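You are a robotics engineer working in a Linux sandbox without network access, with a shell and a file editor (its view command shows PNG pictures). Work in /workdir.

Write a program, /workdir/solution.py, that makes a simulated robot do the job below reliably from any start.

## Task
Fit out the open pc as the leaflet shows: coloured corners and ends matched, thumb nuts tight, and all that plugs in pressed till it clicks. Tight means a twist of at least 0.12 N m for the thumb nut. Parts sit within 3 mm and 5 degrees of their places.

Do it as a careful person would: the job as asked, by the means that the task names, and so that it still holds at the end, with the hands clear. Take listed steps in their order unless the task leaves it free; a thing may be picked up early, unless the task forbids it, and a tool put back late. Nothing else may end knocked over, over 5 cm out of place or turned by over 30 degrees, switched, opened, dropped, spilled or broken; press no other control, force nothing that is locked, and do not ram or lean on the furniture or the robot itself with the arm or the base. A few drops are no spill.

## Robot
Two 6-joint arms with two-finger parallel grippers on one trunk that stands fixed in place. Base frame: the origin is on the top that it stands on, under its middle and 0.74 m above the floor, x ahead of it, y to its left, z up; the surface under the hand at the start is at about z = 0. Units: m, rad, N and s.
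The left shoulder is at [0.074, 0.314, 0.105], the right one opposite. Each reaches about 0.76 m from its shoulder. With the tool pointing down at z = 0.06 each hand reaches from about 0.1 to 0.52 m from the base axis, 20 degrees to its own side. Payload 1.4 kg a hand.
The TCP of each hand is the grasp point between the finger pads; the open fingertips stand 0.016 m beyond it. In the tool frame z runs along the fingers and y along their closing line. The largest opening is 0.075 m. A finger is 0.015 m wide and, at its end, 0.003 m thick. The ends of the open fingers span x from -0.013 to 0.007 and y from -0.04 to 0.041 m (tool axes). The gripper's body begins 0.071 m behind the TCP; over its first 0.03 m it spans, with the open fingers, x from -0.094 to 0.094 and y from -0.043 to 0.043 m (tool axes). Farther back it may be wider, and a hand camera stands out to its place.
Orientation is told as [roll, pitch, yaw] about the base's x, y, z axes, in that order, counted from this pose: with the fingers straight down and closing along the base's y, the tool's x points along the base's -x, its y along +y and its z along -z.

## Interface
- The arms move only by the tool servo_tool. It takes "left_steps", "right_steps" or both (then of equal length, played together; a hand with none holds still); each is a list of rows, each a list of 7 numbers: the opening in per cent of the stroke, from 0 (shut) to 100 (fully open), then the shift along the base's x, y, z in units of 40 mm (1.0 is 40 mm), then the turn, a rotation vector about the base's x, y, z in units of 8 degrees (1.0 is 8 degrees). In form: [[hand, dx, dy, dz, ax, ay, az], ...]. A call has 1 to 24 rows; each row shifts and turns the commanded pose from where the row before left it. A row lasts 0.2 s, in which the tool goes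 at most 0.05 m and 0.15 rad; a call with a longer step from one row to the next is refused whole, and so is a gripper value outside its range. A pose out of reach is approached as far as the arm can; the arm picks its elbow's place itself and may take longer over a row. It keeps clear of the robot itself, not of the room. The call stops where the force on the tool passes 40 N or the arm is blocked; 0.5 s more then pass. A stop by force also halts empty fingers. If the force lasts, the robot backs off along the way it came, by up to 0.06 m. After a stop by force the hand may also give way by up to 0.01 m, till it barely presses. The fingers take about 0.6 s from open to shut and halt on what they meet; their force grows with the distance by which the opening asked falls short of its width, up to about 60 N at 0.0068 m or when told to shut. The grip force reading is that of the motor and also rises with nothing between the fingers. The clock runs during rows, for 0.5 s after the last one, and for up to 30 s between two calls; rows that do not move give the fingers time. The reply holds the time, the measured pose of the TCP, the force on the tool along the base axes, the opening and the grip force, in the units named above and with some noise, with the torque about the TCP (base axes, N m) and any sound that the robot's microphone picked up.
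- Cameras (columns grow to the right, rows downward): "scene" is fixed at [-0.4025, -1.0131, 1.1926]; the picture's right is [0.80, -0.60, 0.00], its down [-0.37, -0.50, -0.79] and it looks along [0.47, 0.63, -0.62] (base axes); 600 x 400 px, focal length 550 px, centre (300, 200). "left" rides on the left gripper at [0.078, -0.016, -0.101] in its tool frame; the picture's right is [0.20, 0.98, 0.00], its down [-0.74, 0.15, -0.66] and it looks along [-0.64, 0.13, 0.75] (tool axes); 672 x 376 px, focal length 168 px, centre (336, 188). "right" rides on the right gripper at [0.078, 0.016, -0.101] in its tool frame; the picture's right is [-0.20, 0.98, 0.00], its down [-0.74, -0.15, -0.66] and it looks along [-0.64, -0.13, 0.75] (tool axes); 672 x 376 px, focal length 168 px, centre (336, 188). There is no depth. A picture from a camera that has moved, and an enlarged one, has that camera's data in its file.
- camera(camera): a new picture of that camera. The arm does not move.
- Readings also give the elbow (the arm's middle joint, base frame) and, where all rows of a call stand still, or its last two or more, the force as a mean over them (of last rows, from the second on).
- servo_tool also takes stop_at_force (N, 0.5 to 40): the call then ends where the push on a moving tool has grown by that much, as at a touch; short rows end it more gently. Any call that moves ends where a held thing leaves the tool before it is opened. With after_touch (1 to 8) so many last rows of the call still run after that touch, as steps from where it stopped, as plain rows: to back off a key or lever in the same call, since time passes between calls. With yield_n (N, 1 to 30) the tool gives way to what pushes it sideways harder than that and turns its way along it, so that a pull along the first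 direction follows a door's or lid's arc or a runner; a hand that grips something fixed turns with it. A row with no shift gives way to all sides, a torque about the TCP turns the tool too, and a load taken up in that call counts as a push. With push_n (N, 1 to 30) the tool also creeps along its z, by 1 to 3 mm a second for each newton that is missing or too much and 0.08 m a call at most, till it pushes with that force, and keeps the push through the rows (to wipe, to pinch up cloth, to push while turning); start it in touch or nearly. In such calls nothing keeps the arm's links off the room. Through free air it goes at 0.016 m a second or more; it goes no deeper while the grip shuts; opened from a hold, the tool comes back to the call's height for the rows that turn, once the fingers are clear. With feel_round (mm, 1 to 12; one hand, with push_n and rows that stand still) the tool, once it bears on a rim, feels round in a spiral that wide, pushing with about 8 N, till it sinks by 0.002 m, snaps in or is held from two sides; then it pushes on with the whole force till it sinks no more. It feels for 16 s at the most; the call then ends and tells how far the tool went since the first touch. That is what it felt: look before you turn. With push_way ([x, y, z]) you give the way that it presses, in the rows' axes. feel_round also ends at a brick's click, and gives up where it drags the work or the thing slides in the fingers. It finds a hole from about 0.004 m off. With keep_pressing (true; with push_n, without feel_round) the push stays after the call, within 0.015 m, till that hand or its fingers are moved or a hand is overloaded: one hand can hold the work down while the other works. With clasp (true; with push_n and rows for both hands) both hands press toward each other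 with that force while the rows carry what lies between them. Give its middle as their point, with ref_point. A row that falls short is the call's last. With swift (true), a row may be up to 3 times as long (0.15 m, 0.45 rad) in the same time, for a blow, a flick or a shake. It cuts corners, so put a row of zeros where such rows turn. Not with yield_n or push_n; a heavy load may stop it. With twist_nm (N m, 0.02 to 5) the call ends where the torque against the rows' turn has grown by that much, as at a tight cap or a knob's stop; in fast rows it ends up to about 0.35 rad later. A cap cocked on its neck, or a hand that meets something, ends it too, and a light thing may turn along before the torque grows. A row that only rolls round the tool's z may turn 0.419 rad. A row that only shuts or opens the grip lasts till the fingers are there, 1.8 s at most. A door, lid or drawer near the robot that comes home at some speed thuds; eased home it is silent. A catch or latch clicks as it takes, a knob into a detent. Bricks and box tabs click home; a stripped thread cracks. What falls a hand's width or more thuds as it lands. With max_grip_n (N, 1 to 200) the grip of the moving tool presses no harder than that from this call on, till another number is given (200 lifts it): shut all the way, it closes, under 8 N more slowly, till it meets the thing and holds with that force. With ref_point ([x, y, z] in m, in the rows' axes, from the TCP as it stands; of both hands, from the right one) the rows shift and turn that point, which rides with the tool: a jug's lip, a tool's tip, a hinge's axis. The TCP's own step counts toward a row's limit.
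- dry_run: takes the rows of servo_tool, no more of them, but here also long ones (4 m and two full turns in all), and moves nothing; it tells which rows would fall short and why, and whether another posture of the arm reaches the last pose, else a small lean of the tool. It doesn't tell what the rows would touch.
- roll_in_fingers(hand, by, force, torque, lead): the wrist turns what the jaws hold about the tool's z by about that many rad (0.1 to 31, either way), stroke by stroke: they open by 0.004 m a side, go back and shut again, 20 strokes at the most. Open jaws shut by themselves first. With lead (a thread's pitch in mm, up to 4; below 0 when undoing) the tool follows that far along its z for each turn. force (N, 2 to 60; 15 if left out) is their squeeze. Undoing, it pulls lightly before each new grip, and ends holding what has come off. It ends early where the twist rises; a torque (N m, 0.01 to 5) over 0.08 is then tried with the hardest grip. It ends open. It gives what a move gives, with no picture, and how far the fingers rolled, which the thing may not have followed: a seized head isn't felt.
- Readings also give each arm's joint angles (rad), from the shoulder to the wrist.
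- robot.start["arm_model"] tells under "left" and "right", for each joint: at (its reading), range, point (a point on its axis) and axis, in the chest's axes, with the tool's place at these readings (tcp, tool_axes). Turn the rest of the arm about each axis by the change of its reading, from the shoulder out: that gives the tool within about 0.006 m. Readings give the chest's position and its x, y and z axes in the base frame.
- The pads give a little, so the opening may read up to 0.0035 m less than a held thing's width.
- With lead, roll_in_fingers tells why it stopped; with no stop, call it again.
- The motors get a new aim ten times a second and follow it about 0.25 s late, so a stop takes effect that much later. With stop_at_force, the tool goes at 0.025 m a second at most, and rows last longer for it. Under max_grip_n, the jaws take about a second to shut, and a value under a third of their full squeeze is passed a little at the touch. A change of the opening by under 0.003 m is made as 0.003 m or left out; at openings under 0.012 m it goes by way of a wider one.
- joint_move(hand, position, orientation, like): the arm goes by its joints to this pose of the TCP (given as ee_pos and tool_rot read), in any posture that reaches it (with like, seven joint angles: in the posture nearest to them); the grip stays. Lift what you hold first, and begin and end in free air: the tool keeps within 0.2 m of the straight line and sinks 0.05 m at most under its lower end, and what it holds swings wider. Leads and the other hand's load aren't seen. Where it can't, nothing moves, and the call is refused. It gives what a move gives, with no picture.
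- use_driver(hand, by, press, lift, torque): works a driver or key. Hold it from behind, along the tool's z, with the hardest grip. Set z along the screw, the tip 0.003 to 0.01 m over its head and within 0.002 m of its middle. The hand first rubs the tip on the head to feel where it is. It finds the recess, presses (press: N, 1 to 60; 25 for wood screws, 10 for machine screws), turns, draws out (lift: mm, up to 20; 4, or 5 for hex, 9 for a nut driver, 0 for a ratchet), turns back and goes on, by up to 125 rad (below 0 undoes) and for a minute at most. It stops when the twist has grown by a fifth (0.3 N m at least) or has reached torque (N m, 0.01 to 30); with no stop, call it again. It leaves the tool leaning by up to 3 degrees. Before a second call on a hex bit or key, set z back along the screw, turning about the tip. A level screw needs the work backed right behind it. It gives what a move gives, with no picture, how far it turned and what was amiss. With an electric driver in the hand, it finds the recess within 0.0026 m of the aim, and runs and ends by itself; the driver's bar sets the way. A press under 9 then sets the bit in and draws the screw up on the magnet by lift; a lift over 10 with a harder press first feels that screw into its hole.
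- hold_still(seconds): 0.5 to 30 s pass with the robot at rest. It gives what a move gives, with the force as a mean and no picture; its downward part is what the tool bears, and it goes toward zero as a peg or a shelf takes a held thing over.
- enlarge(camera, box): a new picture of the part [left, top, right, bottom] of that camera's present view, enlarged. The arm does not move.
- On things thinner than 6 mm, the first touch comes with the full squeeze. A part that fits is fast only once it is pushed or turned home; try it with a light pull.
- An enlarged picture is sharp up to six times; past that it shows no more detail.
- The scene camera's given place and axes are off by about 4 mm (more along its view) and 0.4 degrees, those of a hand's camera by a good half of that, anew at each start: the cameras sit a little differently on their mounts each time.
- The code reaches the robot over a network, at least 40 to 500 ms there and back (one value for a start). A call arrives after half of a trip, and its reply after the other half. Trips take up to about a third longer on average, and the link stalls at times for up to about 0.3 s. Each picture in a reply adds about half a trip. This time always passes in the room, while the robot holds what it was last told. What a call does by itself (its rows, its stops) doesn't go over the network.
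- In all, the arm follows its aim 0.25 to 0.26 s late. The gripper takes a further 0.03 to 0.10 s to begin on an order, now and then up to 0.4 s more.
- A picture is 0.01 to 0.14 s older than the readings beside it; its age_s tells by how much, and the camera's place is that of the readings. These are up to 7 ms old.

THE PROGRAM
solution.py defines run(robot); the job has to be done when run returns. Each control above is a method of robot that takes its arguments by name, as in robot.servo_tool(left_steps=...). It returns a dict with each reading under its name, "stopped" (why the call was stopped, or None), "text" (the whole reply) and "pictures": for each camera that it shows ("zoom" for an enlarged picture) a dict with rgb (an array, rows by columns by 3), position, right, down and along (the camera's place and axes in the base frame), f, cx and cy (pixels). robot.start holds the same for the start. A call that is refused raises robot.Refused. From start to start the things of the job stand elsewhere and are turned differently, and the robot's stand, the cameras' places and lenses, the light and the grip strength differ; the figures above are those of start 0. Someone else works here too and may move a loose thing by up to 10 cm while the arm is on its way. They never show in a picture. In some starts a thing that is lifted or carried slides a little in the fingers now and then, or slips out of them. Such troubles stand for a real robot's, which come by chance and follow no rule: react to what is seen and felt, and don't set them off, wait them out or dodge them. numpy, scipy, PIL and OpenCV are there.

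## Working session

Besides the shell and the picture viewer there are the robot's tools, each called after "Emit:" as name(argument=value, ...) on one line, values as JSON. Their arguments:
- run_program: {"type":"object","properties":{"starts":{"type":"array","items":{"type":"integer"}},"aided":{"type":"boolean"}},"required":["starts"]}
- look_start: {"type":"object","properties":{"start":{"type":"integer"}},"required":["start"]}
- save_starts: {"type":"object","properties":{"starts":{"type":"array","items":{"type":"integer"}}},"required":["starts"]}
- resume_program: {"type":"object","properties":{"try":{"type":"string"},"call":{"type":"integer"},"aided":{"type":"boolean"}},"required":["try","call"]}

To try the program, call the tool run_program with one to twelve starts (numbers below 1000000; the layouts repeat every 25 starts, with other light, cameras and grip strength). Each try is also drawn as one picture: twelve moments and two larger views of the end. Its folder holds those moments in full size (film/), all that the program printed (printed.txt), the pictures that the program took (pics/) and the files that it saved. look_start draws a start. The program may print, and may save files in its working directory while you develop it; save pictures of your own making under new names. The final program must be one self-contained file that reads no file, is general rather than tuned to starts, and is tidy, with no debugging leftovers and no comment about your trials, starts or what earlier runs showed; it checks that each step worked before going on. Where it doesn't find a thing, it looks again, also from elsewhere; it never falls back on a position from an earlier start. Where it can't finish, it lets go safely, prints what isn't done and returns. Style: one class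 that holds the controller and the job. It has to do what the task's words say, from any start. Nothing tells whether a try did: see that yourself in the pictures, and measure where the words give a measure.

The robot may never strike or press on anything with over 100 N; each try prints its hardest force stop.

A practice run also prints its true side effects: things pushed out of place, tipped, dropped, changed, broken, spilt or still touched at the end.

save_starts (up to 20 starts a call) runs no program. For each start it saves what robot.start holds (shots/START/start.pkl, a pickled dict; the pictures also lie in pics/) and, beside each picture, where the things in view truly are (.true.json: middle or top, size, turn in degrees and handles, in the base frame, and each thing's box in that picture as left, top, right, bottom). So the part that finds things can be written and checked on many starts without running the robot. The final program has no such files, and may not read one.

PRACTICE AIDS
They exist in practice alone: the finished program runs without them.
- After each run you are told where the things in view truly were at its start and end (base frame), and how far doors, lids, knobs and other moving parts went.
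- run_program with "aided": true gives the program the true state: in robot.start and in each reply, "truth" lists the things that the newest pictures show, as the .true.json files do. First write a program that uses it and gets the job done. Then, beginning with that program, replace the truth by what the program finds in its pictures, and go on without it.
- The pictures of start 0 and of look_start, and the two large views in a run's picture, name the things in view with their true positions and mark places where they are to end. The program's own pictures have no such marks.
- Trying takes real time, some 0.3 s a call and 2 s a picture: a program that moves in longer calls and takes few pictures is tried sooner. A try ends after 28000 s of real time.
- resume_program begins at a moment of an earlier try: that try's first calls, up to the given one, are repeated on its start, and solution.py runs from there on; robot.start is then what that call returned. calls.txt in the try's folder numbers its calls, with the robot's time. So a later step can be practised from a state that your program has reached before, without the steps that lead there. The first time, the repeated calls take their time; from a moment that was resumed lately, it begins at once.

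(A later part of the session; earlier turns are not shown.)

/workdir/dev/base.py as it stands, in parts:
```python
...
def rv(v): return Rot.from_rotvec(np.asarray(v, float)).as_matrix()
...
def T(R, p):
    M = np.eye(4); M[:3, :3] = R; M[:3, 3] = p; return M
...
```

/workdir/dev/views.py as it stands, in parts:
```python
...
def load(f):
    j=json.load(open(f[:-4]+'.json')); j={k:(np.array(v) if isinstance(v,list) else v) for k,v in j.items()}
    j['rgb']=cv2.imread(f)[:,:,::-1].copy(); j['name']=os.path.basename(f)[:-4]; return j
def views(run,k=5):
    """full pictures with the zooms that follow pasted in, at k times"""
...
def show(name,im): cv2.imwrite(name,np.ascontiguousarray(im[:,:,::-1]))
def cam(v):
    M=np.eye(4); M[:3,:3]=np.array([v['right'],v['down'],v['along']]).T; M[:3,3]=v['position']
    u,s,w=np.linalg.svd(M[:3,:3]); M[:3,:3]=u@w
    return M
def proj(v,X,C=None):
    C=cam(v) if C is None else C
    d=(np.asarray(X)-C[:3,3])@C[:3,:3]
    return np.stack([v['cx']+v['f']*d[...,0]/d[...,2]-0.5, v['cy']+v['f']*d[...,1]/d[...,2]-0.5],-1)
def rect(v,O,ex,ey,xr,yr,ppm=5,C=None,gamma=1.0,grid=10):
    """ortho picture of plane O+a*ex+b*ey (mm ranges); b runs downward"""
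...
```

View /tmp/a.png

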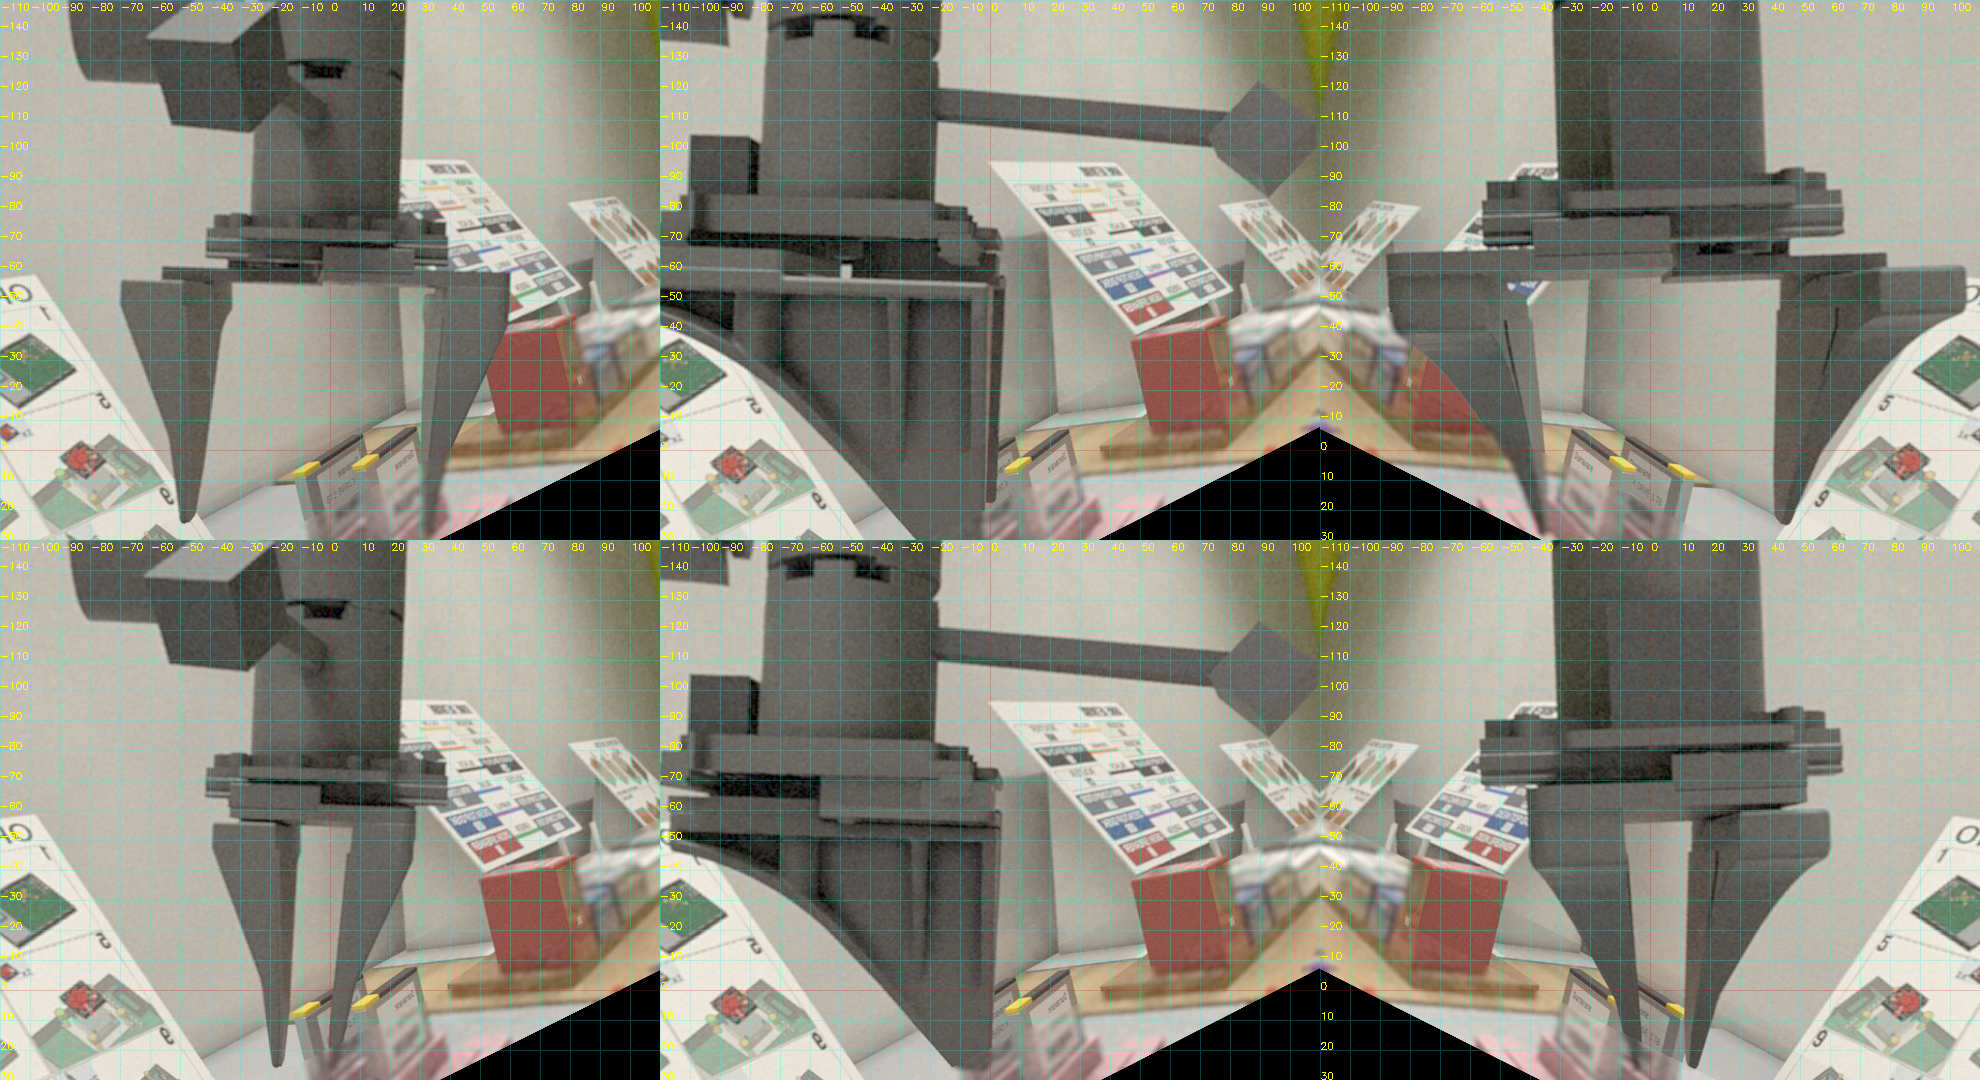

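```bash
cd /workdir/dev
cat > ba.py <<'EOF'
from views import *; from base import *
from scipy.optimize import least_squares
import itertools
V=views('../runs/007_start0',5)[:4]
O=np.array([0.368,0.12,0.008]); ppm=4
K=[]
for v in V:
    im=rect(v,O,[0,-1,0],[-1,0,0],(-150,150),(-120,120),ppm,grid=0)
    g=cv2.cvtColor(im,cv2.COLOR_RGB2GRAY); g=cv2.createCLAHE(3,(6,6)).apply(g)
    k,d=cv2.SIFT_create(contrastThreshold=0.02).detectAndCompute(g,None)
    P=np.array([p.pt for p in k]); X=O+((P[:,:1]+.5)/ppm-150)*np.array([0,-1,0])/1000+((P[:,1:]+.5)/ppm-120)*np.array([-1,0,0])/1000
    K.append((P,d,proj(v,X)))
M=[]
for i,j in itertools.combinations(range(4),2):
    D=np.linalg.norm(K[i][1][:,None,:][:1],axis=2)
    m=cv2.BFMatcher().knnMatch(K[i][1],K[j][1],k=2); m=[a for a,b in m if a.distance<0.8*b.distance and np.linalg.norm(K[i][0][a.queryIdx]-K[j][0][a.trainIdx])<100]
    a=np.array([x.queryIdx for x in m]); b=np.array([x.trainIdx for x in m])
    H,inl=cv2.findHomography(K[i][0][a],K[j][0][b],cv2.RANSAC,1.5); inl=inl[:,0]>0
    print(i,j,len(m),inl.sum()); M.append((i,j,K[i][2][a[inl]],K[j][2][b[inl]]))
C0=[cam(v) for v in V]
def cams(x): return [T(rv(x[6*i:6*i+3])@C[:3,:3],C[:3,3]+x[6*i+3:6*i+6]) for i,C in enumerate(C0)]
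def hit(v,C,uv,z):
    d=np.c_[(uv[:,0]+.5-v['cx'])/v['f'],(uv[:,1]+.5-v['cy'])/v['f'],np.ones(len(uv))]@C[:3,:3].T
    return C[:3,3]+d*((z-C[2,3])/d[:,2:])
def res(x):
    C=cams(x); r=[(hit(V[i],C[i],a,0.008)-hit(V[j],C[j],b,0.008))[:,:2].ravel()/0.0002*(C0[0][2,3]/C[0][2,3]) for i,j,a,b in M]
    return np.concatenate(r+[x/np.tile([.05]*3+[.01]*3,4)])
s=least_squares(res,np.zeros(24),loss='soft_l1'); print(np.median(abs(s.fun))*0.2); print(np.round(s.x.reshape(4,6)*[57.3,57.3,57.3,1e3,1e3,1e3],1))
C=cams(s.x); pickle.dump(C,open('pc_cams.pkl','wb'))
ims=[rect(v,[0.368,0.12,0.04],[0,-1,0],[-1,0,0],(-160,160),(-125,125),3,C=c,gamma=.6) for v,c in zip(V,C)]
show('/tmp/a.png',np.vstack([np.hstack(ims[:2]),np.hstack(ims[2:])]))
EOF
python3 ba.py
```

```text
0 1 384 279
0 2 181 133
0 3 182 117
1 2 220 156
1 3 237 169
2 3 148 110
0.044737826684692
[[ 1.6  1.6  0.2  1.7 -3.2  2.6]
 [ 1.9  0.7  0.2  0.5  0.7 -3.1]
 [ 1.6  0.9  0.1 -0.5  4.7 -4.9]
 [-0.1  2.9 -0.1 -1.6 -1.9 -1. ]]
```

View /tmp/a.png

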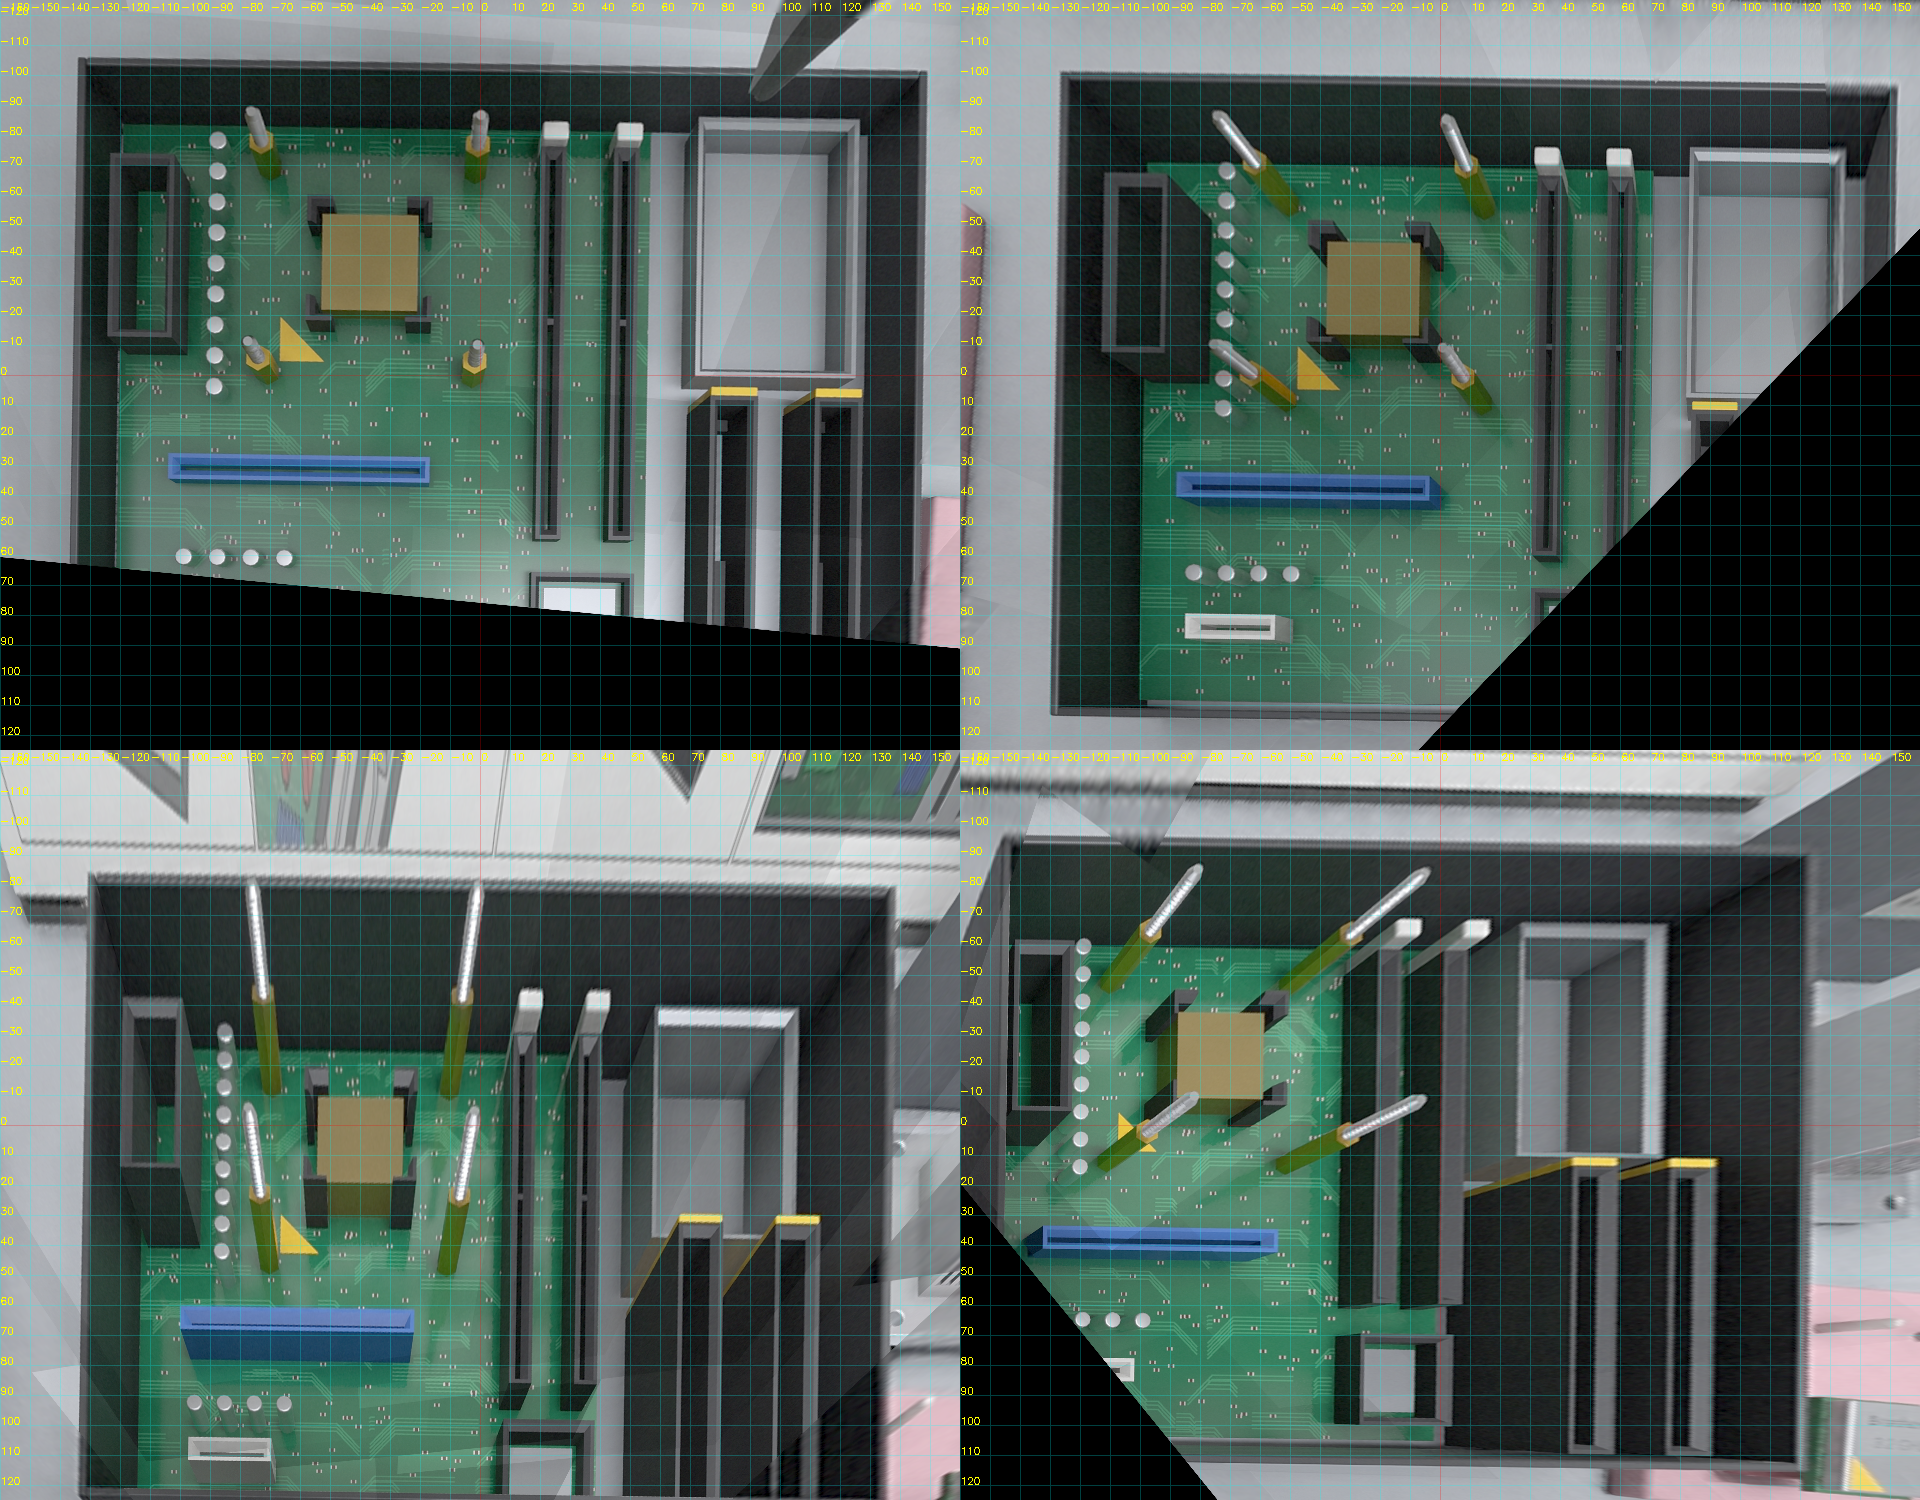

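```bash
cd /workdir/dev; cat > /tmp/tri.py <<'EOF'
import pickle,numpy as np
np.set_printoptions(precision=1,suppress=True)
C=pickle.load(open('/workdir/dev/pc_cams.pkl','rb'))
off=[(0,0),(960,0),(0,750),(960,750)]
def tri(obs):
    A=np.zeros((3,3));b=np.zeros(3)
    for (px,py) in obs:
        i=(px>=960)+2*(py>=750)
        a=(px-off[i][0])/3-160; bb=(py-off[i][1])/3-125
        X=np.array([368-bb,120-a,40]); c=C[i][:3,3]*1000; d=X-c; d/=np.linalg.norm(d); P=np.eye(3)-np.outer(d,d); A+=P;b+=P@c
    return np.linalg.solve(A,b)
F=dict(rimFL=[(79,58),(1062,72),(89,873),(1003,837)],rimFR=[(926,71),(1897,86),(895,887),(1812,854)],
blueFL=[(169,454),(1177,472),(181,1304),(1043,1226)],blueNR=[(429,481),(1430,500),(413,1331),(1277,1252)],
whiteFL=[(1186,614),(189,1437)],whiteNR=[(1275,639),(271,1459)],
sockFL=[(322,213),(1327,241),(318,1097),(1178,1012)],sockNR=[(418,311),(1419,336),(402,1184),(1263,1099)],
tri1=[(281,317),(1298,347),(281,1213)],tri2=[(280,361),(1298,389),(281,1252)],tri3=[(324,362),(1340,390),(319,1253)],
cap0=[(218,140),(1226,170),(225,1031),(1083,946)],cap8=[(214,386),(1223,408),(221,1251),(1080,1167)],
capA=[(184,556),(1194,573),(194,1402)],capD=[(284,558),(1291,574),(284,1404),(1143,1321)],
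studFLtip=[(251,111),(1218,116),(252,884),(1197,869)],studFRtip=[(481,115),(1447,119),(479,886),(1426,873)],studNLtip=[(248,341),(1214,344),(248,1108),(1193,1098)],studNRtip=[(477,345),(1443,348),(475,1111),(1421,1101)],
hexFL=[(261,143),(1255,161),(263,997),(1150,932)],hexNR=[(475,361),(1463,378),(459,1196),(1348,1135)],
latch1FL=[(544,122),(1535,147),(520,990),(1397,919)],latch1NR=[(569,137),(1560,162),(542,1004),(1421,933)],latch2FL=[(618,123),(1607,149),(587,991),(1465,920)],
mem1NL=[(535,540),(1534,557),(510,1383),(1373,1301)],mem1NR=[(559,541),(1558,558),(531,1383),(1396,1302)],mem2NR=[(633,541),(597,1385),(1461,1304)],
psuFL=[(699,117),(1690,148),(656,1006),(1520,923)],psuFR=[(860,120),(1845,151),(798,1009),(1668,925)],psuNL=[(695,375),(1686,399),(652,1238),(1517,1157)],
y1FL=[(711,387),(1692,401),(679,1214),(1573,1157)],y1NR=[(757,396),(1737,410),(722,1223),(1617,1166)],y2FL=[(816,389),(776,1215),(1671,1159)],
fanFL=[(111,153),(1105,173),(124,997),(1016,939)],fanNR=[(174,339),(1165,353),(181,1169),(1074,1113)],
ssFL=[(531,573),(505,1419),(1363,1335)],ssFR=[(633,575),(597,1420),(1452,1336)],
gFL=[(309,197),(1311,220),(307,1068),(1175,989)],boardFR=[(651,132),(1654,170),(603,1053)],boardFL=[(122,124),(1147,163)])
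P={k:tri(v) for k,v in F.items()}
e=P['rimFL']-P['rimFR']; print(np.linalg.norm(e)); sc=286/np.linalg.norm(e); ey=e/np.linalg.norm(e); ey[2]=0; ex=np.cross(ey,[0,0,1]); R=np.c_[ex,ey,[0,0,1]]
o=(P['rimFL']+P['rimFR'])/2-ex*110/sc; o[2]=P['studFLtip'][2]-40/sc
for k,v in P.items(): print(k,((v-o)@R)*sc)
M=np.eye(4);M[:3,:3]=R;M[:3,3]=o/1000
C2=[np.linalg.inv(M)@c for c in C]
for c in C2: c[:3,3]*=sc
pickle.dump(C2,open('/workdir/dev/pc_cams2.pkl','wb')); print(o,sc,[c[:3,3]*1000 for c in C2])
EOF
python3 /tmp/tri.py
```

```text
294.19768050455207
rimFL [110.  143.   33.5]
rimFR [ 110. -143.   34.]
blueFL [-19.8 115.1  20.2]
blueNR [-28.   21.9  19.9]
whiteFL [-72.2 110.7  20.1]
whiteNR [-80.7  77.7  20.4]
sockFL [67.6 62.2 19. ]
sockNR [33.3 27.4 18.9]
tri1 [33.  77.7 12.6]
tri2 [16.9 77.6 12.3]
tri3 [16.9 61.4 12.3]
cap0 [ 93.5 100.3  18.8]
cap8 [ 5.  99.9 18.7]
capA [-56.4 109.6  18.8]
capD [-56.3  73.4  18.8]
studFLtip [88.3 82.7 40. ]
studFRtip [88.1  7.  40.3]
studNLtip [12.5 82.3 40.1]
studNRtip [12.6  6.8 40.3]
hexFL [87.8 82.6 26.4]
hexNR [12.6  6.9 26.7]
latch1FL [ 98.9 -16.   23.6]
latch1NR [ 93.6 -24.9  23.7]
latch2FL [ 98.9 -42.   23.6]
mem1NL [-47.8 -16.8  19.7]
mem1NR [-48.  -25.5  19.8]
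mem2NR [-47.8 -51.6  19.9]
psuFL [104.2 -72.1  19.9]
psuFR [ 103.9 -129.3   20.2]
psuNL [ 11.4 -72.5  20. ]
y1FL [  5.  -75.   27.9]
y1NR [  2. -91.  28.]
y2FL [   4.9 -111.    28.1]
fanFL [ 81.6 134.1  28.1]
fanNR [ 17.8 111.2  28.2]
ssFL [-60.1 -15.7  18.4]
ssFR [-59.9 -52.7  18.1]
gFL [72.7 66.5 21.4]
boardFR [104.2 -57.6  12.1]
boardFL [103.5 138.   11.7]
[365.9 113.8  -4.3] 0.9721354686056907 [array([-79.6,  21.6, 265.8]), array([-112.1,  -83.6,  206.4]), array([-225.4,   44.8,  141.9]), array([-92.4, 216.6, 144.5])]
```

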